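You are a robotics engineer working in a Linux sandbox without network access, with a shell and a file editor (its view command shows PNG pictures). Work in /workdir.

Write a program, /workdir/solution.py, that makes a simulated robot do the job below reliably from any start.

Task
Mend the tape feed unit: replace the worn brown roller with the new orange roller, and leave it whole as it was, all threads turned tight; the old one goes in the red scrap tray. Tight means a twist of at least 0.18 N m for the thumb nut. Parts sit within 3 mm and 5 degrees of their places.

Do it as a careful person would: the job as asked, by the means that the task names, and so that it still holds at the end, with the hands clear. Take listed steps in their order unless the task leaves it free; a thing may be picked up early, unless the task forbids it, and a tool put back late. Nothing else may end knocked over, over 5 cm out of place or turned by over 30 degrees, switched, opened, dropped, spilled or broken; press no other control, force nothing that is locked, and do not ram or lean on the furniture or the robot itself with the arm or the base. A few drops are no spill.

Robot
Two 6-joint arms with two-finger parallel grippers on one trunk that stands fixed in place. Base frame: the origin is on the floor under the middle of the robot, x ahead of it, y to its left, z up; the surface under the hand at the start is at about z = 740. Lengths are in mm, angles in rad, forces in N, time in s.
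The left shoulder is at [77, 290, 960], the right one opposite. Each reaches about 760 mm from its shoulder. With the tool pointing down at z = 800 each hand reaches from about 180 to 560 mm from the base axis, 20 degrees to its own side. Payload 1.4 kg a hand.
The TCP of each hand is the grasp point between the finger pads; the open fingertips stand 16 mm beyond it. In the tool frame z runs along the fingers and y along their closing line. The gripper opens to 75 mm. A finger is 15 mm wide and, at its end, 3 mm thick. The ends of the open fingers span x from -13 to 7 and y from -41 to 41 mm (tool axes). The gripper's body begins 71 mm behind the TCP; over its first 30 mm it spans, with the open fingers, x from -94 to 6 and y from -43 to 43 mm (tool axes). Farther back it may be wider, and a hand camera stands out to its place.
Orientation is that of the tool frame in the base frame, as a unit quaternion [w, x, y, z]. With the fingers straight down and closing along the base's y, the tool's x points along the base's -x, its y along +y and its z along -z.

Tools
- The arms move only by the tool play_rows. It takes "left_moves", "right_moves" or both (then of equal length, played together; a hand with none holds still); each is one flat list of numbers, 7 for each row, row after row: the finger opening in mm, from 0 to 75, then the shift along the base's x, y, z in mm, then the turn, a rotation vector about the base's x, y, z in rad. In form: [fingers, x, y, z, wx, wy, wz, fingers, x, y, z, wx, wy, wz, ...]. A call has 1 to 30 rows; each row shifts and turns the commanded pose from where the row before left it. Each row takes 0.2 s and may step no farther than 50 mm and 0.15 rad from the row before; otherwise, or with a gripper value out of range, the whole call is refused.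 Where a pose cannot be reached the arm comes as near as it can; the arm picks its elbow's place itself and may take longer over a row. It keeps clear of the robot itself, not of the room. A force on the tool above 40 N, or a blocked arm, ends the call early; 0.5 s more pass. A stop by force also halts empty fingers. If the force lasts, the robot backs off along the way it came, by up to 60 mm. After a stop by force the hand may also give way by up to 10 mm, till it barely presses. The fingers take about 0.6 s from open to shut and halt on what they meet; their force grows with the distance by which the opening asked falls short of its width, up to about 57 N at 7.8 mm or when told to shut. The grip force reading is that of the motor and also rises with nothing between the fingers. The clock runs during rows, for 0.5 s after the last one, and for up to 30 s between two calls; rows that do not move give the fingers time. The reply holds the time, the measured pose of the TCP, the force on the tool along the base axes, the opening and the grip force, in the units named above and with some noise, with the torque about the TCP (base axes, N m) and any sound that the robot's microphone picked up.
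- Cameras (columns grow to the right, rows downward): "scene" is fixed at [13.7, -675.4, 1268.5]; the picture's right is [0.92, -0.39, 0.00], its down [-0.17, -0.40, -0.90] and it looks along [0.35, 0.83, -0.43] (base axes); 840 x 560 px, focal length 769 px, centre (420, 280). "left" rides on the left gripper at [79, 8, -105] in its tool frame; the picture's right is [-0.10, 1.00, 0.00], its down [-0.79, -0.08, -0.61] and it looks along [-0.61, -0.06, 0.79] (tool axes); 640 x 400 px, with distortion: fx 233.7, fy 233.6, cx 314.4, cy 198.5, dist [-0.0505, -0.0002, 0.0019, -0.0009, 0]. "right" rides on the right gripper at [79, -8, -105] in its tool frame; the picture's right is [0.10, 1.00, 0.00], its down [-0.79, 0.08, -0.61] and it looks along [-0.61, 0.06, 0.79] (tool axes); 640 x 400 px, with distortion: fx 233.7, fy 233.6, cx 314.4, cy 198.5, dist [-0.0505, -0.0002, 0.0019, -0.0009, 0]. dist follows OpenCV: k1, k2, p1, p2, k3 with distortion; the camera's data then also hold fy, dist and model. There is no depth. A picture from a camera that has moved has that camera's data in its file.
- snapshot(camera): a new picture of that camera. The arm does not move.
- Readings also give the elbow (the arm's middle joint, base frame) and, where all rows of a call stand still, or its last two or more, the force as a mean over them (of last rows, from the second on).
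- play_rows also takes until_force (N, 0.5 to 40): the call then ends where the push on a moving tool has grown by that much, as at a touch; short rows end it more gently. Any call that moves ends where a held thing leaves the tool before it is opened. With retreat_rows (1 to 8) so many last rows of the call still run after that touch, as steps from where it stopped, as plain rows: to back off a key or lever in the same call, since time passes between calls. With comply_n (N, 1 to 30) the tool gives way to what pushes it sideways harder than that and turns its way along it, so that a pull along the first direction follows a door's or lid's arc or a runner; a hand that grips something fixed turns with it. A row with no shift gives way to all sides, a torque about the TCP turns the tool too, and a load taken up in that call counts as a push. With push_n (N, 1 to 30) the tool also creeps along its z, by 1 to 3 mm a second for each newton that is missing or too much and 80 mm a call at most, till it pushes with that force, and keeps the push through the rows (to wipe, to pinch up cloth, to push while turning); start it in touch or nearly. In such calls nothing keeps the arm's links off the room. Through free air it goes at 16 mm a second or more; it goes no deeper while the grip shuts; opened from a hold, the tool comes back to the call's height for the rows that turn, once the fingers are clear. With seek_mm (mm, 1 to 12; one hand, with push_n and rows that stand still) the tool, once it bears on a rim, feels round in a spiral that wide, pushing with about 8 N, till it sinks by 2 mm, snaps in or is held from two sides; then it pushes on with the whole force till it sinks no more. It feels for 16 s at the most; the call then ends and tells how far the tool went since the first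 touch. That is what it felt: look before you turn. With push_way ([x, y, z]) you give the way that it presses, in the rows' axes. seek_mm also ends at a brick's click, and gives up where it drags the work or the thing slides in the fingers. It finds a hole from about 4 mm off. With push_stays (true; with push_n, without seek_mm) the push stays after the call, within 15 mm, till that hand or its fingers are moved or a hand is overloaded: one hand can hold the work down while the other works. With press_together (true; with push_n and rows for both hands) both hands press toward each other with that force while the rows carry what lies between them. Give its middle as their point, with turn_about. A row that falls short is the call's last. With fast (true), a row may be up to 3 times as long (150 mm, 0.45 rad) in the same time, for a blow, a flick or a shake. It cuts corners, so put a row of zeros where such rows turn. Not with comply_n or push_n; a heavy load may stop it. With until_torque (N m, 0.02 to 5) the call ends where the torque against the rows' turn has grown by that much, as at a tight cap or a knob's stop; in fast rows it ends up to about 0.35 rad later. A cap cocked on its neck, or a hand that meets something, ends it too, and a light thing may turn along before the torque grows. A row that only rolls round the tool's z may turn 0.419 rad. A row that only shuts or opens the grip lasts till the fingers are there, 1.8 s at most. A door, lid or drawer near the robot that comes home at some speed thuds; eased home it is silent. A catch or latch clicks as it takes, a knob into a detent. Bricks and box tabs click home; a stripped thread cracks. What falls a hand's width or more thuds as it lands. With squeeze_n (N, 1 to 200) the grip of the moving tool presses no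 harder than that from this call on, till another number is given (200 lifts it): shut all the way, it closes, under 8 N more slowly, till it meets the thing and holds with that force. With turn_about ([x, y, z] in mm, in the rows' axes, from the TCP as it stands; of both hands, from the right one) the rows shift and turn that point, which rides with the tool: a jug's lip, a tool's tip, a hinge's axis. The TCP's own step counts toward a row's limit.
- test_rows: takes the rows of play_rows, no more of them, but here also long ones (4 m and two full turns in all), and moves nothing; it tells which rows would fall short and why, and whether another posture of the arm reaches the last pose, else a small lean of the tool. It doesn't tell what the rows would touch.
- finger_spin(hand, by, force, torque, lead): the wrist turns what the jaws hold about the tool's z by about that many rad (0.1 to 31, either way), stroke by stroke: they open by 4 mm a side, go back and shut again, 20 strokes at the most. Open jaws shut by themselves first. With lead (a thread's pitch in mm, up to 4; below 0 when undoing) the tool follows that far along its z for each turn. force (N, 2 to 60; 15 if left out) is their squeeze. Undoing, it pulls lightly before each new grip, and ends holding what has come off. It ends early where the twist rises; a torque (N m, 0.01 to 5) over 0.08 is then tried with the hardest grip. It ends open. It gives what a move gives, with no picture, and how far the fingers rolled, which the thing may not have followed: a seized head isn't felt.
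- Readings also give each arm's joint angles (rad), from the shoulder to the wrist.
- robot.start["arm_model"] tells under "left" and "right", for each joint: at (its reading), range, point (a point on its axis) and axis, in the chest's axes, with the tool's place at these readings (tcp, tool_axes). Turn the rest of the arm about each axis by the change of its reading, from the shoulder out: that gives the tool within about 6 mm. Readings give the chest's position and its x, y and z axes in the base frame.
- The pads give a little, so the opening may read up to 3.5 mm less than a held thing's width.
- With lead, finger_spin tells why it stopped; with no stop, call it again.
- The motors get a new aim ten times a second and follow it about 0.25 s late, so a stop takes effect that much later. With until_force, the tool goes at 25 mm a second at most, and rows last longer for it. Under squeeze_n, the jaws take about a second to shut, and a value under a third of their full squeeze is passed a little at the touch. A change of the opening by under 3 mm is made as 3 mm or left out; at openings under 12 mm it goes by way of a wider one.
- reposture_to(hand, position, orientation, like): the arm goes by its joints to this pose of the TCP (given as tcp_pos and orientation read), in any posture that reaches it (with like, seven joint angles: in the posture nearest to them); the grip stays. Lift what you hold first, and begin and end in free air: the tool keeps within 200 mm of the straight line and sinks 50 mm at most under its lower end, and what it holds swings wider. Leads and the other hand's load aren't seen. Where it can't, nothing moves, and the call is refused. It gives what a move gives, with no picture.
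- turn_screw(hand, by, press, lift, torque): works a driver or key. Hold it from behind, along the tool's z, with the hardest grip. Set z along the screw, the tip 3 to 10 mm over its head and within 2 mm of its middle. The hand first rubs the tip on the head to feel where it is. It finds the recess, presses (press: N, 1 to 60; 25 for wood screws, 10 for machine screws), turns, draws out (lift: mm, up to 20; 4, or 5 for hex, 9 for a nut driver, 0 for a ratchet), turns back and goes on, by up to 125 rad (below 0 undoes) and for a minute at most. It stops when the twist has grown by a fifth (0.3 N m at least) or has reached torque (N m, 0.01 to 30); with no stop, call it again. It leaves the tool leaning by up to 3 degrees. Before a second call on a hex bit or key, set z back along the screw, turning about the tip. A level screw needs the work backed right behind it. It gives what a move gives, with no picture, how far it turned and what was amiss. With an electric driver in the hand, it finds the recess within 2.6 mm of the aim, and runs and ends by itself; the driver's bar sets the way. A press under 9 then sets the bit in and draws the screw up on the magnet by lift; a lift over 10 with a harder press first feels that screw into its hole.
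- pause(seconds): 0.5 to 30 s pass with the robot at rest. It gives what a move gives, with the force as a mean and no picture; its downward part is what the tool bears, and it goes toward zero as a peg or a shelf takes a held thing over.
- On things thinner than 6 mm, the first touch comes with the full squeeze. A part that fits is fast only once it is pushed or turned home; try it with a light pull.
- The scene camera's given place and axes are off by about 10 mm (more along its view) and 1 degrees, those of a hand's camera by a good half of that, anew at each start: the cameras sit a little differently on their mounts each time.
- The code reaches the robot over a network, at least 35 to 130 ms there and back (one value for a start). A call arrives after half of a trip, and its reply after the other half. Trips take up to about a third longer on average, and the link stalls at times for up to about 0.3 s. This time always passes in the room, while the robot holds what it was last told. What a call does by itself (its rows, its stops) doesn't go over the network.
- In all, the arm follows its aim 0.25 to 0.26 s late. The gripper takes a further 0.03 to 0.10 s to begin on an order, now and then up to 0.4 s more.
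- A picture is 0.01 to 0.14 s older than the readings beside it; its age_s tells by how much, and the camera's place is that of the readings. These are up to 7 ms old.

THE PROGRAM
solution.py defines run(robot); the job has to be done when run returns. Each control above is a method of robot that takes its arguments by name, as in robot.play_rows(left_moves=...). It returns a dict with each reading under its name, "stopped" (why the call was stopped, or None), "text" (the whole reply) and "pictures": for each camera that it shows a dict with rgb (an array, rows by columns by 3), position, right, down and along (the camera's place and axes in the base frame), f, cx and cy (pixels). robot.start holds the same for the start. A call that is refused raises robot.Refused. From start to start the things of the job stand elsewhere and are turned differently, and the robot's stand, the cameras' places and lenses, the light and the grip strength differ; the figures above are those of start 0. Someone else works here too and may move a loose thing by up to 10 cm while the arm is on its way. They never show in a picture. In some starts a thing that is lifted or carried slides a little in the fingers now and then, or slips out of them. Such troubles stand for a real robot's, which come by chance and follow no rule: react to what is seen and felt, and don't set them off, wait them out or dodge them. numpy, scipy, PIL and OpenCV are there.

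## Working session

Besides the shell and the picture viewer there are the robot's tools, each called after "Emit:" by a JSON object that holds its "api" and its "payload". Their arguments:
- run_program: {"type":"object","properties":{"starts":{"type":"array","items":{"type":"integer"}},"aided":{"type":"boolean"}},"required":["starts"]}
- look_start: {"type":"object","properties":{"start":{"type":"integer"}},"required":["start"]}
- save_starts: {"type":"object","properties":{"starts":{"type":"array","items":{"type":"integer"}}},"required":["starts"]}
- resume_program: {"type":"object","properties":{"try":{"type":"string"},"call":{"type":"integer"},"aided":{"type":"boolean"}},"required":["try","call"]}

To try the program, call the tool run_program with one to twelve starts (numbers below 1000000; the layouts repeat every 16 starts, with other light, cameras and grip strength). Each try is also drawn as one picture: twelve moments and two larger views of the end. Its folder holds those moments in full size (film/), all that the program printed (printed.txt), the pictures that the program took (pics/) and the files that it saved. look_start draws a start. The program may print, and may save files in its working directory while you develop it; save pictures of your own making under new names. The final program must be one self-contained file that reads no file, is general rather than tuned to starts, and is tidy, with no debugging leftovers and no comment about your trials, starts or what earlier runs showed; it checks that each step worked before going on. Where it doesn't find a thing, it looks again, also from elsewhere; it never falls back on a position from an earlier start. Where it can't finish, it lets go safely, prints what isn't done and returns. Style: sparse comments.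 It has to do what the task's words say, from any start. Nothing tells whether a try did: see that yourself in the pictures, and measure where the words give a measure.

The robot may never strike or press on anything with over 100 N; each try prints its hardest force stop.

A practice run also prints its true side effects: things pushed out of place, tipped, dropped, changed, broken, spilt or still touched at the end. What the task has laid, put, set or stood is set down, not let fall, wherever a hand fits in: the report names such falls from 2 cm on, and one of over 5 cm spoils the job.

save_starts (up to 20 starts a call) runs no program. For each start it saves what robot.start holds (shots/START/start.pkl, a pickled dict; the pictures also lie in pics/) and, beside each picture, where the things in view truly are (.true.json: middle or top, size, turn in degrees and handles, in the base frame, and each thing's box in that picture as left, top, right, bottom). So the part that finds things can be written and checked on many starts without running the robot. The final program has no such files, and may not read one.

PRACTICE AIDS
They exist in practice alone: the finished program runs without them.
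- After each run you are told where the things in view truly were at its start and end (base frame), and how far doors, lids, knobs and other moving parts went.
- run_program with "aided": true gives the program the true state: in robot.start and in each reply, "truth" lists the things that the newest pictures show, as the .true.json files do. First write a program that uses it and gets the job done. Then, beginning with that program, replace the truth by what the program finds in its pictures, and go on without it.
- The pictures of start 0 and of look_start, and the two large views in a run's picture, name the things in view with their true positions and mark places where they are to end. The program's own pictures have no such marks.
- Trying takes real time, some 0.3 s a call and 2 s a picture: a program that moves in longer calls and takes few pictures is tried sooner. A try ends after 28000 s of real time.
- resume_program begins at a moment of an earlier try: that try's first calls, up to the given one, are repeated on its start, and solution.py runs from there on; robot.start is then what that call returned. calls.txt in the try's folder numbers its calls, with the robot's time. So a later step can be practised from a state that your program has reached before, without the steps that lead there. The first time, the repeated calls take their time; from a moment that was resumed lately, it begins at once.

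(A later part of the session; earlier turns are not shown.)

```bash
cd /workdir && sed -n 1240,1650p dev/main.py
```

```text
        view = self.look_at_unit(hand)
        hand.move(raised(goal, 14), goal, step=8)
        return view

    def grip_for(self, hand, part, T, but=()):
        grip = self.best_grip(hand, part, T, but)
        if grip is None:
            raise Setback(f'the {hand.name} hand has no room for the {part.name}')
        return grip[1]

    def close_in(self, hand, part, yaw, lean=LEAN, along=0.0, across=0.0):
        """Brings the open fingers round a loose part, unless it lies otherwise than was thought."""
        at, tilt = part.footing(), part.pose[2, 2]

        def as_thought():
            same = np.linalg.norm(part.footing() - at) < 20 and abs(part.pose[2, 2] - tilt) < 0.1 and not part.mounted
            return same and hand.margin([part.grip_pose(yaw, lean, along, across)], part.opening)[0] > 0.02

        hovers = [aloft(part.grip_pose(yaw, a, along)) for a in (max(lean, LEAN), lean)]
        hand.travel(hovers[0] if hand.margin(hovers)[0] > 0.05 else hovers[1], part.opening)
        self.find(hand, part)
        if not as_thought():
            return False
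        self.other(hand).rest()
        hand.travel(over(part.grip_pose(yaw, lean, along, across), CLOSE), part.opening)
        at = part.footing()
        if not self.spot(self.look(hand), part) and not self.setbacks:
            raise Setback(f'the {part.name} does not show from close by')
        if not as_thought():
            return False
        goal = part.grip_pose(yaw, lean, along, across)
        hand.move(over(goal, 22), over(goal, 9), step=10)
        hand.aim = hand.reading
        hand.move(raised(goal, 1.8), step=3)
        if part.missed:
            hand.sink(12)
        hand.grasp = inv(part.grip_pose(yaw, lean, along)) @ part.pose
        return True

    def pick(self, hand, part, yaw, *grip):
        self.other(hand).rest()
        hand.prepare(part)
        if part.mounted:
            self.reach_in(hand, part.pose, yaw)
        elif not self.close_in(hand, part, yaw, *grip):
            return False
        hand.shut()
        hand.holding, mounted, part.mounted = True, part.mounted, False
        if mounted and hand.pull(part.entry + 8, 30) < part.entry:
            hand.sink(part.entry + 10, give=9)
            hand.release()
            part.pose, part.mounted = part.seat, True
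            raise Setback(f'the {part.name} sticks')
        hand.move(aloft(hand.pose()), step=20)
        return True

    def fetch(self, hand, part):
        """Gets the part into this hand. If it has fallen over or is out of reach, it is first put somewhere better."""
        for _ in range(10):
            grip = part.stands() and self.best_grip(hand, part, part.pose)
            if not grip:
                self.shift(part, hand)
            elif self.pick(hand, part, grip[1]):
                return
        raise Setback(f'the {part.name} cannot be picked')

    def shift(self, part, taker=None):
        if part.mounted:
            hand = self.best_hand(part, part.pose)
            grip = hand, self.grip_for(hand, part, part.pose)
        else:
            grip = None if part.on_edge() else self.any_grip(part)
        if grip is None:
            self.nudge(part)
        elif self.pick(grip[0], part, *grip[1:]):
            self.park(grip[0], taker)

    def plan_nudge(self, part):
        """The hand, its pose with the fingertips beside the part, and the stroke that best clears it for a grip."""
        X, boxes, footing = apply(part.pose, part.hull), self.obstacles([part]), part.footing()
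        ways = circle(1, 0, n=12 if part.round else 2 if part.on_edge() else 4)[0] @ turn(-yaw_of(part.pose) * UP)
        length = 32 if footing[2] < TABLE + 20 else 12
        slants = np.vstack([(0, 0, 0), circle(0.35, 0, n=8)[0], circle(0.65, 0, n=8)[0]])
        turns = [turn(slant) @ hand_pose(UP, yaw, 0)[:3, :3] for slant in slants for yaw in np.arange(12) * np.pi / 6]

        def gaps(shift):
            return np.min([box_gap(X + shift + 3 * UP, box) for box in boxes] + [cell_value(self.room, X + shift)], 0)

        def gain(way):
            here, part.pose = part.pose, pose(length * way) @ part.pose
            freed, part.pose = not part.on_edge() and self.any_grip(part) is not None, here
            return freed, np.minimum([gaps(k * length * way) for k in (1, 2, 3)], 60).mean()

        for way in sorted(ways, key=gain, reverse=True):
            if gaps(length * way).min() < min(gaps(0).min(), 0) - 3:
                continue
            tip, stroke = footing + (((X - footing) @ way).min() - 14) * way + 2 * UP, (14 + length) * way
            starts = [pose(tip - TIP * R[:, 2], R) for R in turns]
            merits = np.array([self.rate(hand, part, starts, shut=True) - [60 * P[2, 2] for P in starts]
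                               + self.rate(hand, part, [pose(stroke) @ P for P in starts], [part], shut=True)
                               for hand in self.hands])
            if np.isfinite(merits.max()):
                return self.hands[merits.max(1).argmax()], starts[merits.max(0).argmax()], stroke
        part.lost = True
        raise Setback(f'no hand gets at the {part.name}')

    def nudge(self, part):
        """The shut fingertips push a hemmed-in part into the open, or lay the bridge flat."""
        hand, start, stroke = self.plan_nudge(part)
        at = part.footing()
        self.other(hand).rest()
        hand.prepare(part)
        hand.travel(aloft(start), 0)
        for height in (35, 8):
            self.spot(self.look(hand), part)
            if np.linalg.norm(part.footing() - at) > 20:
                return
            hand.move(over(pose(part.footing() - at) @ start, height), step=12)
        hand.sink(18)
        start = raised(hand.to_true(hand.aim), 17 if part.on_edge() else 2)
        hand.play([(0, T) for T in hand.way([start, pose(stroke) @ start], 5)], until_force=18)
        hand.move(pose(-0.15 * stroke + 10 * UP) @ hand.pose(), aloft(hand.pose()), step=15)
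        hand.release()
        self.find(hand, part)

    def set_down(self, hand, T, yaw):
        hand.move(aloft(hand.pose_for(T, yaw)), hand.pose_for(raised(T, 9), yaw), step=20)
        if not hand.sink(apply(hand.pose(), PAD)[2] - TABLE + 15):
            raise Setback(f'the {hand.part.name} found no footing')
        hand.release()
        hand.move(aloft(hand.pose()))

    def park(self, hand, taker=None):
        part = hand.part
        for T, yaw in self.free_places(hand, taker or hand):
            hovers = [aloft(hand.pose_for(T @ pose((x, 0, 0)), yaw)) for x in ([0] if part.round else [45, -45])]
            hand.travel(hovers[np.minimum(hand.margin(hovers), 0.15).argmax()])
            if self.is_bare(self.look(hand), part, T):
                self.set_down(hand, T, yaw)
                return self.find(hand, part)
        raise Impasse(f'there is no room to put the {part.name} down')

    def is_bare(self, view, part, T):
        u, shown = view.from_above(TABLE, self.masked(view, self.obstacles([part])[1:]))
        half = np.array([part.width, part.length, 0]) / 2
        shown &= box_gap(np.dstack([CELLS, np.full(shown.shape, TABLE)]), (level(T), -half, half + UP)) < 15
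        white = (view.pixel(view.layers['white'], u) > 150) & ~view.green(u)
        taken = shown & (white | (view.pixel(view.layers['warm'], u) > 25))
        if taken.sum() * CELL ** 2 < 120:
            return True
        self.room = np.minimum(self.room, CELL * distance_transform_edt(~taken))
        return False

    def line_up(self, hand, T, yaw):
        """Brings the load to T, each time from above, so that the arm's lag is the same and drops out."""
        for slack in (0.6, 0.6, 0.7, 0.9, 1.2, 1.5, 1.8):
            hand.move(hand.pose_for(raised(T, 6), yaw), hand.pose_for(T, yaw), step=4)
            self.look_at_unit(hand)
            hand.aim = hand.reading
            error = inv(hand.pose_for(T, yaw) @ hand.grasp) @ hand.load_pose()
            if np.linalg.norm(error[:2, 3]) < slack and (hand.part.round or abs(yaw_of(error)) < slack / 85):
                return

    def offers(self, hand, yaw):
        """Holds the load over its pins again and again, a little nearer or farther along the camera's view."""
        part = hand.part
        toward = -np.array([np.cos(yaw), np.sin(yaw), 0])
        for offset in part.aims:
            if not part.round:
                hand.travel(aloft(hand.pose_for(part.seat @ pose((-85, 0, 0)), yaw)))
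                if not self.look(hand).load_seen:
                    raise Setback(f'the {part.name} does not show in the fingers')
            hand.travel(aloft(hand.pose_for(part.seat, yaw)))
            self.look_at_unit(hand)
            if hand.barely_holds() or angle(hand.pose_for(part.seat, yaw), hand_pose(UP, yaw)) > 0.25:
                raise Setback(f'the {part.name} has slid in the fingers')
            self.line_up(hand, pose(offset * toward) @ raised(part.seat, part.entry + 4), yaw)
            yield
            hand.move(aloft(hand.pose()), step=15)
        raise Setback(f'the {part.name} does not go on')

    def load_lift(self, hand):
        self.look(hand)
        return (inv(hand.part.seat) @ hand.load_pose())[2, 3]

    # The steps

    def take_off(self, part, floor=TABLE):
        """Done when the part lies at the floor's height: a nut that fell on the plate waits till the bridge is off."""
        for _ in range(5):
            if part.footing()[2] < floor + 20:
                return
            if part.mounted and part in self.nuts:
                self.park(self.unscrew(part))
            else:
                self.shift(part)
        raise Setback(f'the {part.name} is still on the unit')

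    def unscrew(self, nut):
        hand = self.nut_hand(nut)
        self.other(hand).rest()
        hand.prepare(nut)
        low, high = self.swing(hand, nut)
        lift = self.lift_on_pin(self.reach_in(hand, nut.seat, low), nut) or 0.0
        back = []
        for stroke in range(int(10 * 2 * np.pi / (high - low))):
            T = raised(nut.seat, np.clip(lift, 0, THREAD_START - NUT_SEAT))
            hand.shut(back + [(nut.opening, hand.pose_for(T, low))], 200)
            before = hand.pose()[2, 3]
            end = low if stroke == 0 and lift > 4 else high  # it may already be loose
            hand.play([(0, P) for P in hand.arc(T, low, end, 7)], fast=True)
            lift += PITCH * (end - low) / (2 * np.pi)
            if (lift > 3.5 or hand.pose()[2, 3] - before > 3) and hand.comes_free():
                hand.holding, nut.mounted = True, False
                hand.move(aloft(hand.pose()), step=20)
                return hand
            back = [(nut.opening, P) for P in [None, *hand.arc(raised(T, 4), end, low, -3.5)]]
        hand.release()
        raise Setback('the thumb nut does not come off')

    def tell_rollers_apart(self):
        hand = self.best_hand(self.worn, self.worn.seat)
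        self.other(hand).rest()
        hand.prepare(self.worn)
        yaw = self.grip_for(hand, self.worn, self.worn.seat)
        hand.travel(aloft(hand.pose_for(self.worn.seat, yaw)), self.worn.opening)
        view = self.look_at_unit(hand)
        tints = {y: view.tint(inv(view.place) @ self.unit.pose, circle(12, 25, (0, y))[0]).sum() for y in (-AXLE, AXLE)}
        if not np.ptp(list(tints.values())) > 0.25:
            raise Setback('the rollers cannot be told apart')
        self.seat(self.worn, max(tints, key=tints.get), 0, AXLE_TOP)
        self.new.seat, self.new.entry = self.worn.seat, self.worn.entry

    def scrap(self):
        worn, tray = self.worn, self.tray
        if apart(worn.pose, tray.pose) < 30:
            return
        hand = self.best_hand(worn, raised(tray.pose, 4), [tray])
        self.fetch(hand, worn)
        for _ in range(4):
            T = raised(tray.pose, 4)
            yaw = self.grip_for(hand, worn, T, [tray])
            hand.travel(aloft(hand.pose_for(T, yaw)))
            self.find(hand, tray)
            if apart(tray.pose, hand.load_pose()) < 25:
                break
        else:
            raise Setback('the tray is not where it seemed')
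        self.set_down(hand, raised(tray.pose, 4), yaw)
        if not self.worn_in_tray(self.look(hand)):
            worn.lost = True
            raise Setback('the worn roller does not show in the tray')

    def worn_in_tray(self, view):
        """Tells from a steep view whether enough of the tray's inside is brown."""
        if apart(view.place, self.tray.pose) > 0.8 * (view.place[2, 3] - TABLE) or not self.spot(view, self.tray):
            return False
        X = apply(inv(view.place) @ self.tray.pose, grid(np.arange(-44, 45, 2), np.arange(-54, 55, 2), [18]))
        u = view.project(X)
        r, g, b = view.pixel(view.rgb, u[view.shown(u, view.hidden)]).T
        return 4 * ((r > g) & (r - g < 0.42 * r) & (g - b > 0.06 * r)).sum() > 400

    def put_on(self, part):
        if part.mounted and part.pose[2, 3] < part.seat[2, 3] + 2:
            return
        hand = self.best_hand(part, part.seat)
        self.fetch(hand, part)
        for _ in self.offers(hand, self.grip_for(hand, part, part.seat)):
            hand.sink(part.entry + 14, 4, 6)
            lift = self.load_lift(hand)
            if 3 < lift < part.entry - 4:
                hand.sink(lift + 12, 4, 13)
                lift = self.load_lift(hand)
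            if lift < 3:
                break
        hand.release()
        part.pose, part.mounted = part.seat, True
        hand.move(raised(hand.pose(), 25), step=12)
        hand.move(aloft(hand.pose()))
        view = self.look(hand)
        lift = self.lift_on_pin(view, part) or 0.0
        if lift > 4 or not part.has_tint(view, inv(view.place) @ part.seat):
            part.lost, part.mounted = True, False
            raise Setback(f'the {part.name} does not sit in its place')

    def screw_on(self, nut):
        hand = self.nut_hand(nut)
        low, high = self.swing(hand, nut)
        if not nut.mounted:
            self.fetch(hand, nut)
            for _ in self.offers(hand, high):
                hand.sink(15, give=5)
                T = pose((0, 0, (inv(nut.seat) @ hand.load_pose())[2, 3] - 4)) @ nut.seat
                hand.play([(0, P) for P in hand.arc(T, high, low, -1)], fast=True)
                if not hand.comes_free():
                    break
            hand.release()
            nut.pose, nut.mounted = nut.seat, True
            hand.move(raised(hand.pose(), 25))
        self.other(hand).rest()
        hand.prepare(nut)
        self.run_down(hand, nut, low, high)
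        self.tighten(hand, nut, high)
        hand.move(aloft(hand.pose()))

    def nut_lift(self, hand, nut, view, low, high):
        """How far the nut sits above its seat. Glare may hide it from one side, so others are tried too."""
        lift = self.lift_on_pin(view, nut)
        if lift is not None:
            return max(lift, 0.0)
        for yaw in np.linspace(high, low, 4)[1:]:
            hand.travel(aloft(hand.pose_for(nut.seat, yaw)))
            lift = self.lift_on_pin(self.look_at_unit(hand), nut)
            if lift is not None:
                self.reach_in(hand, raised(nut.seat, lift), high)
                return max(lift, 0.0)
        nut.lost, nut.mounted = True, False
        raise Setback('the thumb nut is not on its stud')

    def run_down(self, hand, nut, low, high):
        view = self.reach_in(hand, raised(nut.seat, THREAD_START - NUT_SEAT), high)
        lift, back = self.nut_lift(hand, nut, view, low, high), []
        for _ in range(int(10 * 2 * np.pi / (high - low))):
            T = raised(nut.seat, lift)
            hand.shut(back + [(nut.opening, hand.pose_for(T, high))])
            stopped = hand.play([(0, P) for P in hand.arc(T, high, low, -0.5)], fast=True, until_torque=0.2)
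            lift = max(lift - PITCH * (high - low) / (2 * np.pi), 0)
            back = [(nut.opening, P) for P in [None, *hand.arc(T, hand.unwound(yaw_of(hand.pose())), high)]]
            if stopped or lift == 0:
                hand.play(back, fast=True)
                lift, back = self.nut_lift(hand, nut, self.look_at_unit(hand), low, high), []
                if stopped and lift < 4.5:
                    return
        hand.release()
        raise Setback('the thumb nut does not run down')

    def tighten(self, hand, nut, high):
        """Turns till the pads slip on the nut, which keeps the thread from harm, and measures that twist."""
        for squeeze in (40, 200):
            hand.move(hand.pose_for(nut.seat, high), hand.pose_for(nut.seat, high - 0.3))
            friction = hand.torque
            hand.shut(squeeze=squeeze)
            twists = []
            for yaw in high - 0.3 - 0.17 * np.arange(1, 9):
                hand.play([(0, T) for T in hand.way([hand.pose_for(nut.seat, yaw)], 5, 0.06)])
                twists.append(hand.torque - friction)
            hand.release()
            if sorted(twists)[-3] > 0.22:
                return
        raise Setback('the thumb nut does not get tight')

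    def recover(self):
        for hand in self.hands:
            if not hand.holding and hand.part is not None and hand.opening == 0:
                hand.release()
            if apart(hand.pose(), hand.rest_pose) > 40:
                hand.move(aloft(hand.pose()), step=15)
            if hand.holding:
                self.park(hand)
        for part in self.parts:
            if part.lost:
                self.find(self.nearest_hand(part), part)
                self.look_closer(self.nearest_hand(part), part)

    def attempt(self, step):
        for self.setbacks in range(8):
            try:
                if self.setbacks:
                    self.recover()
                return step()
            except Setback as setback:
                print(f'Trying again: {setback}.')
        raise Impasse('too many setbacks')

    def withdraw(self):
        def let_go():
            if hand.holding:
                hand.sink(hand.pose()[2, 3] - TABLE, 4, 6)
            if hand.holding or hand.part and hand.opening == 0:
                hand.release()

        for hand in sorted(self.hands, key=lambda h: h.pose()[2, 3]):
            for action in (lambda: hand.holding and self.park(hand), let_go, hand.rest):
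                try:
                    action()
                except (Setback, Impasse) as trouble:
                    print(f'While withdrawing: {trouble}.')

    def run(self):
        first, second = self.nuts
        steps = [('find the unit, the new roller and the tray', self.survey),
                 ('take the first thumb nut off', lambda: self.take_off(first, PLATE)),
                 ('take the second thumb nut off', lambda: self.take_off(second, PLATE)),
                 ('take the bridge off', lambda: [self.take_off(part) for part in (self.bridge, first, second)]),
                 ('tell which roller is the worn one', self.tell_rollers_apart),
                 ('put the worn roller in the scrap tray', self.scrap),
                 ('put the orange roller on', lambda: self.put_on(self.new)),
                 ('put the bridge back', lambda: self.put_on(self.bridge)),
                 ('screw the first thumb nut tight', lambda: self.screw_on(first)),
                 ('screw the second thumb nut tight', lambda: self.screw_on(second))]
        try:
            while steps:
                self.attempt(steps[0][1])
                print(f'Done: {steps.pop(0)[0]}.')
        except Impasse as impasse:
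            print(f'Stopped, because {impasse}. Not done: {"; ".join(name for name, _ in steps)}.')
        self.withdraw()


def run(robot):
    Job(robot).run()
```

```bash
cd /workdir && cat runs/074_start367/printed.txt; ls runs/074_start367; cat runs/074_start368/printed.txt; cat dev/t80.py dev/t88.py dev/moved.py dev/shove.py dev/drops.py
```

```text
Done: find the unit, the new roller and the tray.
Done: take the first thumb nut off.
Done: take the second thumb nut off.
Done: take the bridge off.
Done: tell which roller is the worn one.
Done: put the worn roller in the scrap tray.
Done: put the orange roller on.
Trying again: the bridge slipped out of the fingers.
Trying again: no hand gets at the bridge.
Trying again: no hand gets at the bridge.
Trying again: no hand gets at the bridge.
Trying again: no hand gets at the bridge.
Trying again: no hand gets at the bridge.
Trying again: no hand gets at the bridge.
Trying again: no hand gets at the bridge.
Stopped, because too many setbacks. Not done: put the bridge back; screw the first thumb nut tight; screw the second thumb nut tight.
calls.txt
film
film.png
pics
printed.txt
solution.py
Done: find the unit, the new roller and the tray.
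Done: take the first thumb nut off.
Trying again: the thumb nut slipped out of the fingers.
Done: take the second thumb nut off.
Done: take the bridge off.
Done: tell which roller is the worn one.
Done: put the worn roller in the scrap tray.
Done: put the orange roller on.
Done: put the bridge back.
Done: screw the first thumb nut tight.
Trying again: the thumb nut cannot be picked.
Done: screw the second thumb nut tight.
import sys,pickle; sys.path.insert(0,'/workdir/dev')
import numpy as np, harness
np.set_printoptions(precision=2,suppress=True,linewidth=200)
def world(path='/workdir/dev/main.py',unit=(367,-87),shot=322):
    m=harness.module(path)
    class R: start=pickle.load(open(f'/workdir/shots/{shot}/start.pkl','rb'))
    j=m.Job(R); j.unit.pose=m.upright((*unit,m.PLATE))
    j.seat(j.bridge,0,m.BRIDGE_SEAT,m.STUD_TOP); j.seat(j.worn,m.AXLE,0,m.AXLE_TOP)
    for nut,y in zip(j.nuts,(-m.STUD,m.STUD)): j.seat(nut,y,m.NUT_SEAT,m.STUD_TOP)
    j.new.seat,j.new.entry=j.worn.seat,j.worn.entry
    j.tray.pose=m.upright((unit[0]+50,unit[1]+300,m.TABLE))
    for p in j.parts: p.mounted=False
    j.worn.pose=m.raised(j.tray.pose,4)
    j.nuts[0].pose=m.upright((unit[0]-30,unit[1]-150,m.TABLE)); j.nuts[1].pose=m.upright((unit[0]-30,unit[1]+150,m.TABLE))
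    j.bridge.pose=m.upright((unit[0]-104,unit[1]+88,m.TABLE))
    j.room=np.minimum(m.CELLS[...,0]-150,200.)
    return m,j
if __name__=='__main__':
    m,j=world(); part=j.new
    for x in (195,185,178,172):
        part.pose=m.upright((x,-78,m.TABLE)); print('x',x,j.any_grip(part))
    part.pose=m.upright((178,-78,m.TABLE))
    for h in j.hands:
        G=m.grid(h.unwound(np.arange(24)*np.pi/12),np.radians([-60,-45,-30,-15,0,15,25,35]))
        P=[part.grip_pose(*g) for g in G]; T=np.array(P)
        X=m.hand_points(46)@T[:,:3,:3].swapaxes(1,2)+T[:,None,:3,3]
        jm=h.arm.solve(T)[1]; ja=h.arm.solve(np.array([m.aloft(p) for p in P]))[1]; dk=m.box_gap(X,m.BODY[0]).min(1)
        ob=np.min([m.box_gap(X+3*m.UP,b).min(1) for b in j.obstacles([part])[1:]],0)
        for g,a,b,c,d,z in zip(G,jm,ja,dk,ob,X[...,2].min(1)):
            if c>-3: print(h.name,np.degrees(g).round(),'joints %.2f %.2f deck %.0f obst %.0f low %.0f'%(a,b,c,d,z))
import sys; sys.path.insert(0,'/workdir/dev')
import numpy as np, t80
for path in ('main_064','main'):
  for unit in ((417,-87),(467,13),(367,-37)):
    m,j=t80.world(f'/workdir/dev/{path}.py',unit); j.new.pose=j.new.seat; j.new.mounted=True; out=[]
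    for x,y,w in ((30,-20,-6),(30,0,0),(30,20,6),(35,-10,0),(42,0,0),(-30,-20,6),(-30,0,0),(-30,20,-6),(-35,10,0),(-42,0,0)):
        j.bridge.pose=j.unit.pose@m.upright((x,y,0),np.radians(w))
        g=j.any_grip(j.bridge)
        if g: out.append('grip')
        else:
            try: h,P,s=j.plan_nudge(j.bridge); out.append(f'n{s[:2].round()}')
            except m.Setback: out.append('NONE')
    print(path,unit,out)
"""Dev only: rebuilds the state of an earlier try with its own code, then goes on with the present code."""
import sys,io,glob,contextlib,traceback,pickle
import numpy as np, harness
def go(robot,run,oldpatch=None,patch=None,stop_after=99):
    L=harness.load(run); upto=min(range(1,len(L)),key=lambda i:abs(L[i][2].get('time',-9)-robot.start['time']))
    old=harness.module(f'/workdir/runs/{run}/used.txt'); r0=harness.Rec(None,run,upto); harness.instrument(old,r0)
    if oldpatch: oldpatch(old,r0)
    buf=io.StringIO()
    with contextlib.redirect_stdout(buf):
        try: old.run(r0)
        except harness.End: pass
    done=buf.getvalue().count('Done: '); job=r0.job
    out=sys.stdout; f=open('details.txt','w')
    class Tee:
        def write(s,t):
            f.write(t); f.flush()
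            if t.startswith(('Trying','Stopped','While','Traceback','  File','REPLAY','Done')) or 'Error' in t: out.write(t[:150]+'\n')
        def flush(s): out.flush()
    sys.stdout=Tee()
    try:
        m=harness.module('/workdir/dev/main.py'); rec=harness.Rec(robot); rec.start=r0.start; rec.n=upto; rec.job=job; harness.instrument(m,rec)
        open('used.txt','w').write(m.SRC)
        if patch: patch(m,rec)
        for o in (job,*job.hands,*[h.arm for h in job.hands],*job.parts,job.unit,job.tray): o.__class__=getattr(m,type(o).__name__)
        for h in job.hands: h.robot=rec; h.__dict__.setdefault('gains',np.ones(3))
        for t in job.parts: t.__dict__.setdefault('missed',False)
        att=m.Job.attempt; st=[0]
        def attempt(s,step):
            st[0]+=1
            if st[0]<=done: return
            if st[0]>done+stop_after: raise m.Impasse('probe over')
            if st[0]==done+1:
                first=[1]
                def again():
                    if first: first.pop(); raise m.Setback('resumed')
                    return step()
                return att(s,again)
            return att(s,step)
        m.Job.attempt=attempt
        job.run()
    except Exception: traceback.print_exc(file=sys.stdout)
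    finally: sys.stdout=out

def pick(robot,cases,**k):
    """cases: (run, call); takes the one whose time fits"""
    import re,drops
    def t(run,call):
        for l in open(f'/workdir/runs/{run}/calls.txt'):
            w=l.split()
            if w[0]==str(call): return float(w[1])
    run,call=min(cases,key=lambda c:abs(t(*c)-robot.start['time']))
    src=open(f"/workdir/runs/{run}/solution.py").read(); g=re.search(r"patch=(drops.*)\)\s*$",src)
    print('case',run,call)
    go(robot,run,eval(g.group(1)) if g else None,**k)
"""Dev only: pushes a parked part toward the deck before it is fetched, unknown to the job."""
import numpy as np
def make(targets):
    def patch(m,rec):
        put=m.Job.put_on; done=[]
        seed=int(abs(rec.start['left_tcp_pos'][0]*10)+abs(rec.start['right_tcp_pos'][1]*10)); target=targets[seed%len(targets)]
        def put_on(s,part):
            if part is s.bridge and not done:
                done.append(1); old=part.pose.copy(); plan=m.Job.plan_nudge
                tr=[t for t in rec.start['truth'] if t['name']=='bearing bridge'][0]['centre']; off=tr[0]-s.unit.pose[0,3]
                slant=[0.]
                def p2(s,part):
                    f=part.footing(); way=np.array([-1.,0,0]); tip=f-27*way+2*m.UP; stroke=(14+f[0]+off-(target if slant[0] else 228))*way
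                    starts=[m.pose(tip-m.TIP*R[:,2],R) for R in [m.turn([0,slant[0],0])@m.hand_pose(m.UP,y,0)[:3,:3] for y in (-np.pi/2,np.pi/2)]]
                    M=np.array([np.minimum(h.margin(starts,0),h.margin([m.pose(stroke)@P for P in starts],0))-.001*abs(h.side*150-f[1]) for h in s.hands])
                    return s.hands[M.max(1).argmax()],starts[M.max(0).argmax()],stroke
                m.Job.plan_nudge=p2
                try: s.nudge(part); slant[0]=.45; s.nudge(part)
                finally: m.Job.plan_nudge=plan
                print('Trying: shoved to',target,(part.pose[:2,3]+[off,0]).round(),round(np.degrees(m.yaw_of(part.pose)))); part.pose=old
            return put(s,part)
        m.Job.put_on=put_on
    return patch
"""Dev only: lets held parts fall at random moments, to practise the recovery."""
import numpy as np
def make(chance,most=5):
    def patch(m,rec):
        seed=int(abs(sum(rec.start['left_tcp_pos'])*1e3+sum(rec.start['right_tcp_pos'])*7e4)); rng=np.random.default_rng(seed)
        play=m.Hand.play; st=dict(left=None,count=0,was={})
        def p(h,steps,**o):
            if not h.holding:
                st['was'][h.name]=False; return play(h,steps,**o)
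            if not st['was'].get(h.name):
                st['was'][h.name]=True
                c=chance.get(h.part.name,0)
                st['left']=(int(rng.integers(3,16)) if rng.random()<.7 else int(rng.integers(16,60))) if rng.random()<c and st['count']<most else None
            if st['left'] is None or o: return play(h,steps,**o)
            if st['left']>len(steps): st['left']-=len(steps); return play(h,steps,**o)
            k=st['left']; st['left']=None; st['count']+=1
            if play(h,steps[:k]): return True
            print(f'Trying FORCED DROP of {h.part.name} at {(m.inv(rec.job.unit.pose)@h.load_pose())[:3,3].round()} #{rec.n}')
            h.holding=False; play(h,[(h.width+7,None)]); h.holding=True
            return play(h,[(0,None)])
        m.Hand.play=p
    return patch
```

```bash
cd /workdir && wc -l runs/074_start367/calls.txt && ls runs/074_start367/pics | tail -40 && awk 'NR>=1' runs/074_start367/calls.txt | cut -c1-200 | tail -110; cat dev/harness.py
```

```text
224 runs/074_start367/calls.txt
190_right.json
190_right.png
194_left.json
194_left.png
196_left.json
196_left.png
202_left.json
202_left.png
204_left.json
204_left.png
206_left.json
206_left.png
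220_left.json
220_left.png
224_left.json
224_left.png
226_left.json
226_left.png
228_left.json
228_left.png
237_left.json
237_left.png
241_right.json
241_right.png
243_right.json
243_right.png
246_right.json
246_right.png
248_right.json
248_right.png
250_right.json
250_right.png
252_right.json
252_right.png
255_right.json
255_right.png
257_right.json
257_right.png
259_right.json
259_right.png
115 215.3 s snapshot
116 217.4 s play_rows
117 217.5 s snapshot
118 218.4 s play_rows
119 218.4 s snapshot
120 219.4 s play_rows
121 219.5 s snapshot
122 220.9 s play_rows
123 222.3 s play_rows
124 226.7 s play_rows
125 227.6 s play_rows
126 230.2 s play_rows
127 230.2 s snapshot
128 232.2 s play_rows
129 232.2 s snapshot
130 234.0 s play_rows
131 234.7 s play_rows
132 235.5 s play_rows
133 236.2 s play_rows
134 237.0 s play_rows
135 237.8 s play_rows
136 238.7 s play_rows
137 240.1 s play_rows
138 240.1 s snapshot
139 243.6 s play_rows
140 246.8 s play_rows
141 246.8 s snapshot
142 248.3 s play_rows
143 248.3 s snapshot
144 249.7 s play_rows
145 251.1 s play_rows
146 252.4 s play_rows
147 254.2 s play_rows
148 255.7 s play_rows
149 255.7 s snapshot
150 257.7 s play_rows
151 258.5 s play_rows
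152 259.2 s play_rows
153 260.0 s play_rows
154 260.7 s play_rows
155 261.5 s play_rows
156 262.2 s play_rows
157 263.3 s play_rows
158 264.8 s play_rows
159 264.9 s snapshot
160 267.8 s play_rows
161 271.3 s play_rows
162 271.4 s snapshot
163 272.9 s play_rows
164 272.9 s snapshot
165 274.3 s play_rows
166 275.4 s play_rows
167 277.0 s play_rows
168 278.7 s play_rows
169 280.8 s play_rows
170 280.9 s snapshot
171 283.1 s play_rows
172 283.1 s snapshot
173 284.5 s play_rows
174 284.6 s snapshot
175 285.4 s play_rows
176 286.1 s play_rows
177 286.9 s play_rows
178 287.6 s play_rows
179 288.4 s play_rows
180 289.1 s play_rows
181 289.9 s play_rows
182 290.6 s play_rows
183 291.4 s play_rows
184 292.1 s play_rows
185 292.9 s play_rows
186 293.6 s play_rows
187 293.6 s snapshot
188 294.7 s play_rows
189 295.8 s play_rows
190 296.8 s play_rows
191 296.8 s snapshot
192 298.7 s play_rows
193 298.8 s snapshot
194 300.2 s play_rows
195 300.2 s snapshot
196 301.7 s play_rows
197 302.8 s play_rows
198 304.4 s play_rows
199 306.2 s play_rows
200 308.4 s play_rows
201 309.4 s play_rows
202 310.1 s play_rows
203 310.1 s snapshot
204 314.0 s play_rows
205 317.7 s play_rows
206 317.8 s snapshot
207 319.2 s play_rows
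208 319.2 s snapshot
209 320.8 s play_rows
210 322.4 s play_rows
211 322.4 s snapshot
212 326.1 s play_rows
213 326.1 s snapshot
214 329.8 s play_rows
215 329.8 s snapshot
216 333.4 s play_rows
217 333.5 s snapshot
218 337.2 s play_rows
219 337.2 s snapshot
220 340.8 s play_rows
221 340.9 s snapshot
222 344.5 s play_rows
223 344.6 s snapshot
224 351.2 s play_rows
"""Dev only: records every reply, can replay an earlier try, prints details."""
import sys, pickle, os, time, traceback, json
sys.path.insert(0,'/workdir/dev')
import numpy as np
np.set_printoptions(precision=1,suppress=True,linewidth=220,legacy='1.25')
class End(BaseException): pass
class Rec:
    def __init__(s, robot, replay=None, upto=None):
        s.robot=robot; s.log=[]; s.old=[]; s.truth={}; s.n=0; s.Refused=getattr(robot,'Refused',type('R',(Exception,),{}))
        if replay:
            L=load(replay); s.start=L[0][2]; s.old=L[1:]
            if robot is not None: upto=min(range(1,len(L)),key=lambda i:abs(L[i][2].get('time',-9)-robot.start['time'])) if upto is None else upto
            if upto: s.old=s.old[:upto]
        else: s.start=robot.start
        s.f=open('log.pkl','wb') if robot is not None else None
        s.keep('start',{},s.start)
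    def keep(s,name,kw,r):
        if s.f: pickle.dump((name,kw,r),s.f); s.f.flush()
        s.last=r
    def __getattr__(s,name):
        def call(**kw):
            s.n+=1
            if s.old:
                n,k,r=s.old.pop(0)
                if n!=name or set(k)!=set(kw): print('REPLAY MISMATCH',s.n,n,name,list(k),list(kw)); raise End()
            elif s.robot is None: raise End()
            else: r=getattr(s.robot,name)(**kw)
            s.keep(name,kw,r); return r
        return call
def load(run):
    L=[]; f=open(f'/workdir/runs/{run}/log.pkl','rb')
    while True:
        try: L.append(pickle.load(f))
        except Exception: return L
def instrument(m,rec):
    deg=np.degrees
    def caller():
        f=sys._getframe(2); n=[]
        while f and len(n)<3:
            if f.f_code.co_filename.endswith('main.py') and f.f_code.co_name not in('<lambda>','attempt','run'): n.append(f.f_code.co_name)
            f=f.f_back
        return '<'.join(n)
    note=m.Hand.note
    def n2(s,r):
        note(s,r); h=s.name
        if hasattr(s,'aim'):
            T=s.pose(); x=[k for k in r if 'out of reach' in k]
            print(f"#{rec.n} {r['time']:.1f} {h[0]} {caller()[5:]} pad {m.apply(T,m.PAD)} yaw {deg(m.yaw_of(T)):.0f} F {np.array(r[h+'_wrist_force'])} tq {r[h+'_wrist_torque'][2]} g {s.width}",(r['stopped'] or '')[:110],r[x[0]] if x else '',*[f'{k}: {r[k]}' for k in r if 'sound' in k or 'heard' in k or 'micro' in k])
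    m.Hand.note=n2
    fit=m.View.fit
    def f2(s,outline,*a,**k):
        f=fit(s,outline,*a,**k); s.__dict__.setdefault('fits',[]).append((outline,f)); FITS.append((getattr(getattr(outline,'__self__',None),'name','fingers').split()[-1][:4],f)); return f
    m.View.fit=f2; FITS=[]
    def flush():
        F=sorted(FITS,key=lambda f:-f[1].merit)[:3] if len(FITS)>4 else FITS; t=(f'[{len(FITS)}] ' if len(FITS)>4 else '')+' '.join(f'{n} {f.match:.2f}({f.merit:.2f})/{f.seen:.2f}' for n,f in F); FITS.clear(); return t
    NAMES={'orange roller':'orange roller','worn roller':'worn brown roller','bridge':'bearing bridge','thumb nut':'thumb nut','scrap tray':'red scrap tray'}
    st=rec.start.get('truth'); U0=None
    if st:
        c=[t['centre'] for t in st if t['name']=='red scrap tray inside' and 0] 
        n=[t['centre'] for t in st if t['name']=='bearing bridge']
        if n: U0=np.array(n[0])-[0,-.5,34]
    def vs(job,part,T):
        tr=[t for t in rec.last.get('truth') or [] if t['name']==NAMES[part.name]]
        if not tr or U0 is None: return ''
        p=m.apply(m.inv(job.unit.pose)@T,[0,0,part.height/2]); t=min(tr,key=lambda t:np.linalg.norm(t['centre']-U0-p))
        return f"err {p-(t['centre']-U0)} tilt {deg(np.arccos(np.clip(T[2,2],-1,1))):.0f}/{t['tilt']}"
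    look=m.Job.look
    def l2(s,h):
        FITS.clear(); v=look(s,h); rec.view=v; rec.job=s
        if v is None: print("look None",flush()); return v
        t=f"#{rec.n} look {caller()} {flush()} sighted {v.sighted} shift {h.shift} {deg(m.rotvec(h.tilt))}"
        if h.holding:
            D=m.inv(h.part.grasp)@h.grasp; L=m.inv(s.unit.pose)@h.load_pose()
            t+=f" grasp {h.grasp[:3,3]-h.part.grasp[:3,3]} {deg(m.rotvec(h.grasp[:3,:3]@h.part.grasp[:3,:3].T))} load {L[:3,3]} {deg(m.yaw_of(L)):.1f} {vs(s,h.part,h.load_pose())}"
        print(t)
        if HOOK: HOOK[0](rec,s,h,v)
        return v
    m.Job.look=l2
    spot=m.Job.spot
    def s2(s,v,th,*a,**k):
        r=spot(s,v,th,*a,**k); print('     spot',th.name,r,flush(),(m.inv(s.unit.pose)@th.pose)[:3,3] if r else '',vs(s,th,th.pose) if r else ''); return r
    m.Job.spot=s2
    lp=m.Job.lift_on_pin
    def p2(s,v,part):
        r=lp(s,v,part); print('     lift',r and round(r,2),flush(),vs(s,part,m.raised(part.seat,r)) if r is not None else ''); return r
    m.Job.lift_on_pin=p2
HOOK=[]
def module(path):
    import types
    m=types.ModuleType('main'); m.SRC=open(path).read(); exec(compile(m.SRC,'main.py','exec'),m.__dict__); return m
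def go(robot,replay=None,upto=None,patch=None,current=False):
    if robot is not None:
        out=sys.stdout; f=open('details.txt','w')
        class Tee:
            def write(s,t):
                f.write(t); f.flush()
                if t.startswith(('Trying','Stopped','While','Traceback','  File','REPLAY')) or 'Error' in t: out.write(t[:150]+'\n')
            def flush(s): out.flush()
        sys.stdout=Tee()
        try: return go2(robot,replay,upto,patch,current)
        finally: sys.stdout=out
    return go2(robot,replay,upto,patch,current)
def go2(robot,replay=None,upto=None,patch=None,current=False):
    used=f'/workdir/runs/{replay}/used.txt'
    m=module(used if robot is None and not current and os.path.exists(used) else '/workdir/dev/main.py')
    if robot is not None: open('used.txt','w').write(m.SRC)
    rec=Rec(robot,replay,upto); instrument(m,rec); rec.m=m
    if patch: patch(m,rec)
    t=time.time()
    try: m.run(rec)
    except End: print('END')
    except Exception: traceback.print_exc(file=sys.stdout)
    print('wall',time.time()-t)
    return rec
if __name__=='__main__': go(None,sys.argv[1],current=len(sys.argv)>2)
```

View /workdir/runs/074_start367/film.png

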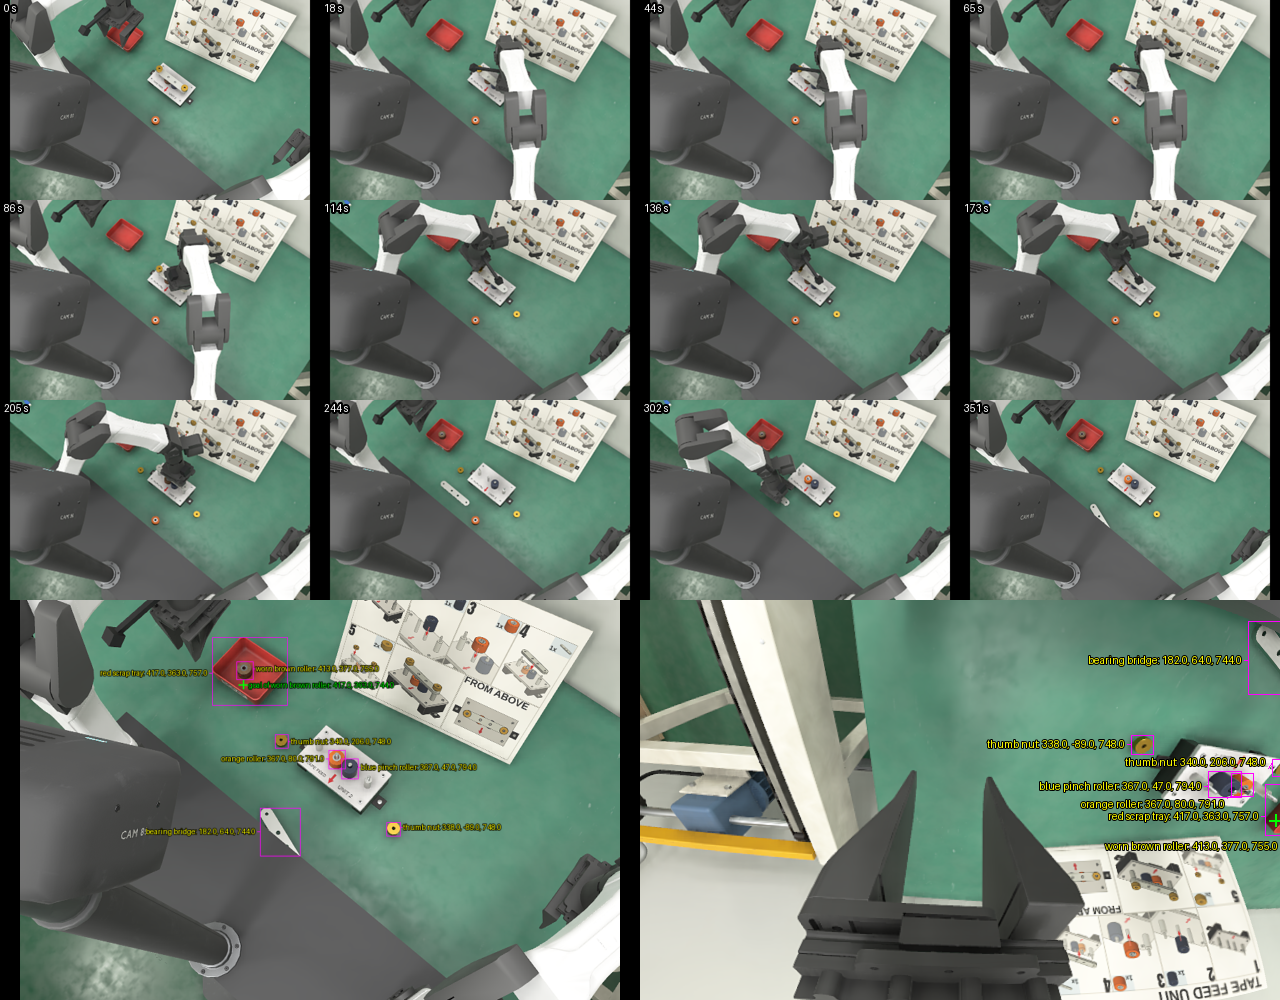

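```bash
cd /workdir && wc -l runs/074_start368/calls.txt && ls runs/074_start368/pics | grep png | tr '\n' ' '; cat dev/mont.py; cat dev/pm.py | head -40
```

```text
453 runs/074_start368/calls.txt
000_left.png 000_right.png 000_scene.png 002_right.png 005_right.png 007_left.png 009_left.png 012_right.png 014_right.png 057_right.png 067_right.png 071_left.png 074_left.png 111_left.png 116_left.png 118_left.png 120_left.png 127_left.png 136_left.png 138_left.png 140_left.png 142_left.png 149_left.png 160_left.png 162_left.png 164_left.png 171_left.png 173_left.png 175_left.png 177_left.png 179_left.png 191_left.png 198_left.png 203_left.png 205_left.png 207_left.png 215_left.png 217_left.png 219_left.png 221_left.png 223_left.png 225_left.png 227_left.png 237_left.png 241_left.png 244_right.png 246_right.png 253_right.png 255_right.png 257_right.png 259_right.png 261_right.png 273_right.png 275_right.png 300_right.png 316_left.png 318_left.png 322_left.png 324_left.png 326_left.png 329_left.png 331_left.png 337_left.png 347_left.png 351_left.png 353_left.png 355_left.png 362_left.png 369_left.png 371_left.png 373_left.png 375_left.png 383_left.png 390_left.png 393_right.png 395_right.png 397_right.png 405_right.png 414_right.png 418_left.png 420_left.png 427_left.png 435_left.png 437_left.png 439_left.png 445_left.png 447_left.png 449_left.png 451_left.png 453_left.png 466_left.png 468_left.png 491_left.png import sys
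from PIL import Image, ImageDraw
def mont(files,out,cols=3,scale=1,crop=None):
    ims=[]
    for f in files:
        im=Image.open(f).convert('RGB')
        if crop: im=im.crop(crop)
        im=im.resize((int(im.width*scale),int(im.height*scale)),Image.BICUBIC)
        ImageDraw.Draw(im).text((3,3),f.split('/')[-1],fill=(255,255,0))
        ims.append(im)
    w=max(i.width for i in ims);h=max(i.height for i in ims)
    W=Image.new('RGB',(w*min(cols,len(ims)),h*((len(ims)+cols-1)//cols)))
    for i,im in enumerate(ims): W.paste(im,((i%cols)*w,(i//cols)*h))
    W.save(out)
if __name__=='__main__':
    import argparse
    a=argparse.ArgumentParser(); a.add_argument('files',nargs='+'); a.add_argument('-o',default='/workdir/view/a.png'); a.add_argument('-c',type=int,default=3); a.add_argument('-s',type=float,default=1); a.add_argument('--crop',type=int,nargs=4)
    a=a.parse_args(); mont(a.files,a.o,a.c,a.s,tuple(a.crop) if a.crop else None)
"""pm.py RUN lo hi: montage of a plain run's pictures"""
import sys,glob,cv2,numpy as np
run,lo,hi=sys.argv[1],int(sys.argv[2]),int(sys.argv[3])
F=[f for f in sorted(glob.glob(f'/workdir/runs/{run}/pics/*.png')) if lo<=int(f.split('/')[-1][:3])<=hi and 'scene' not in f]
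ims=[]
for f in F:
    im=cv2.resize(cv2.imread(f),(400,250),interpolation=cv2.INTER_AREA); cv2.putText(im,f.split('/')[-1][:-4],(4,16),0,.55,(0,255,255),2); ims.append(im)
while len(ims)%4: ims.append(0*ims[0])
cv2.imwrite('/workdir/view/a.png',np.vstack([np.hstack(ims[i:i+4]) for i in range(0,len(ims),4)])); print(len(F))
```

View /workdir/runs/074_start368/film.png

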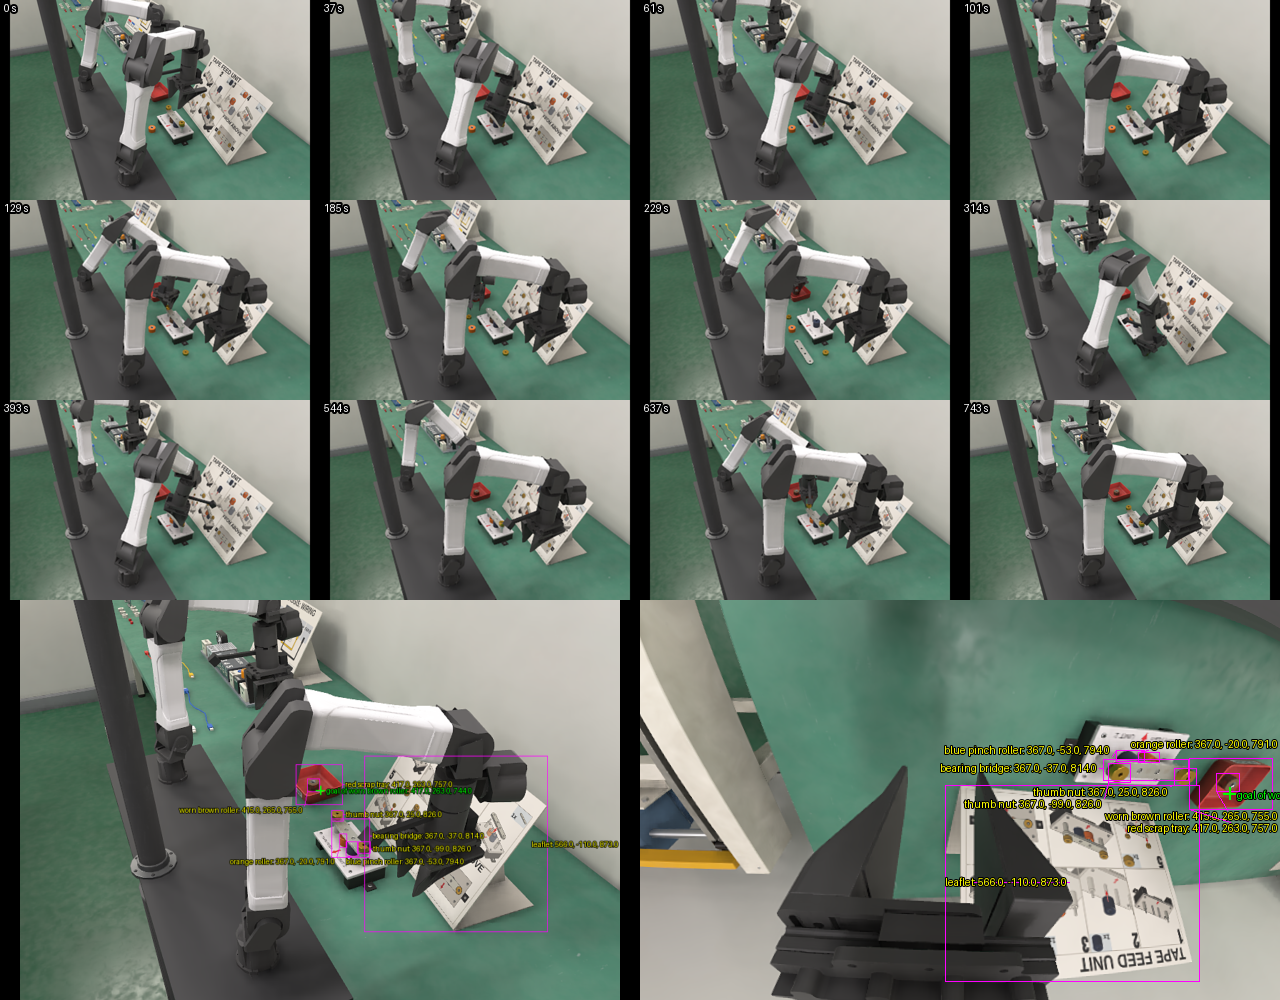

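```bash
cd /workdir && python dev/pm.py 074_start368 316 440
```

```text
30
```

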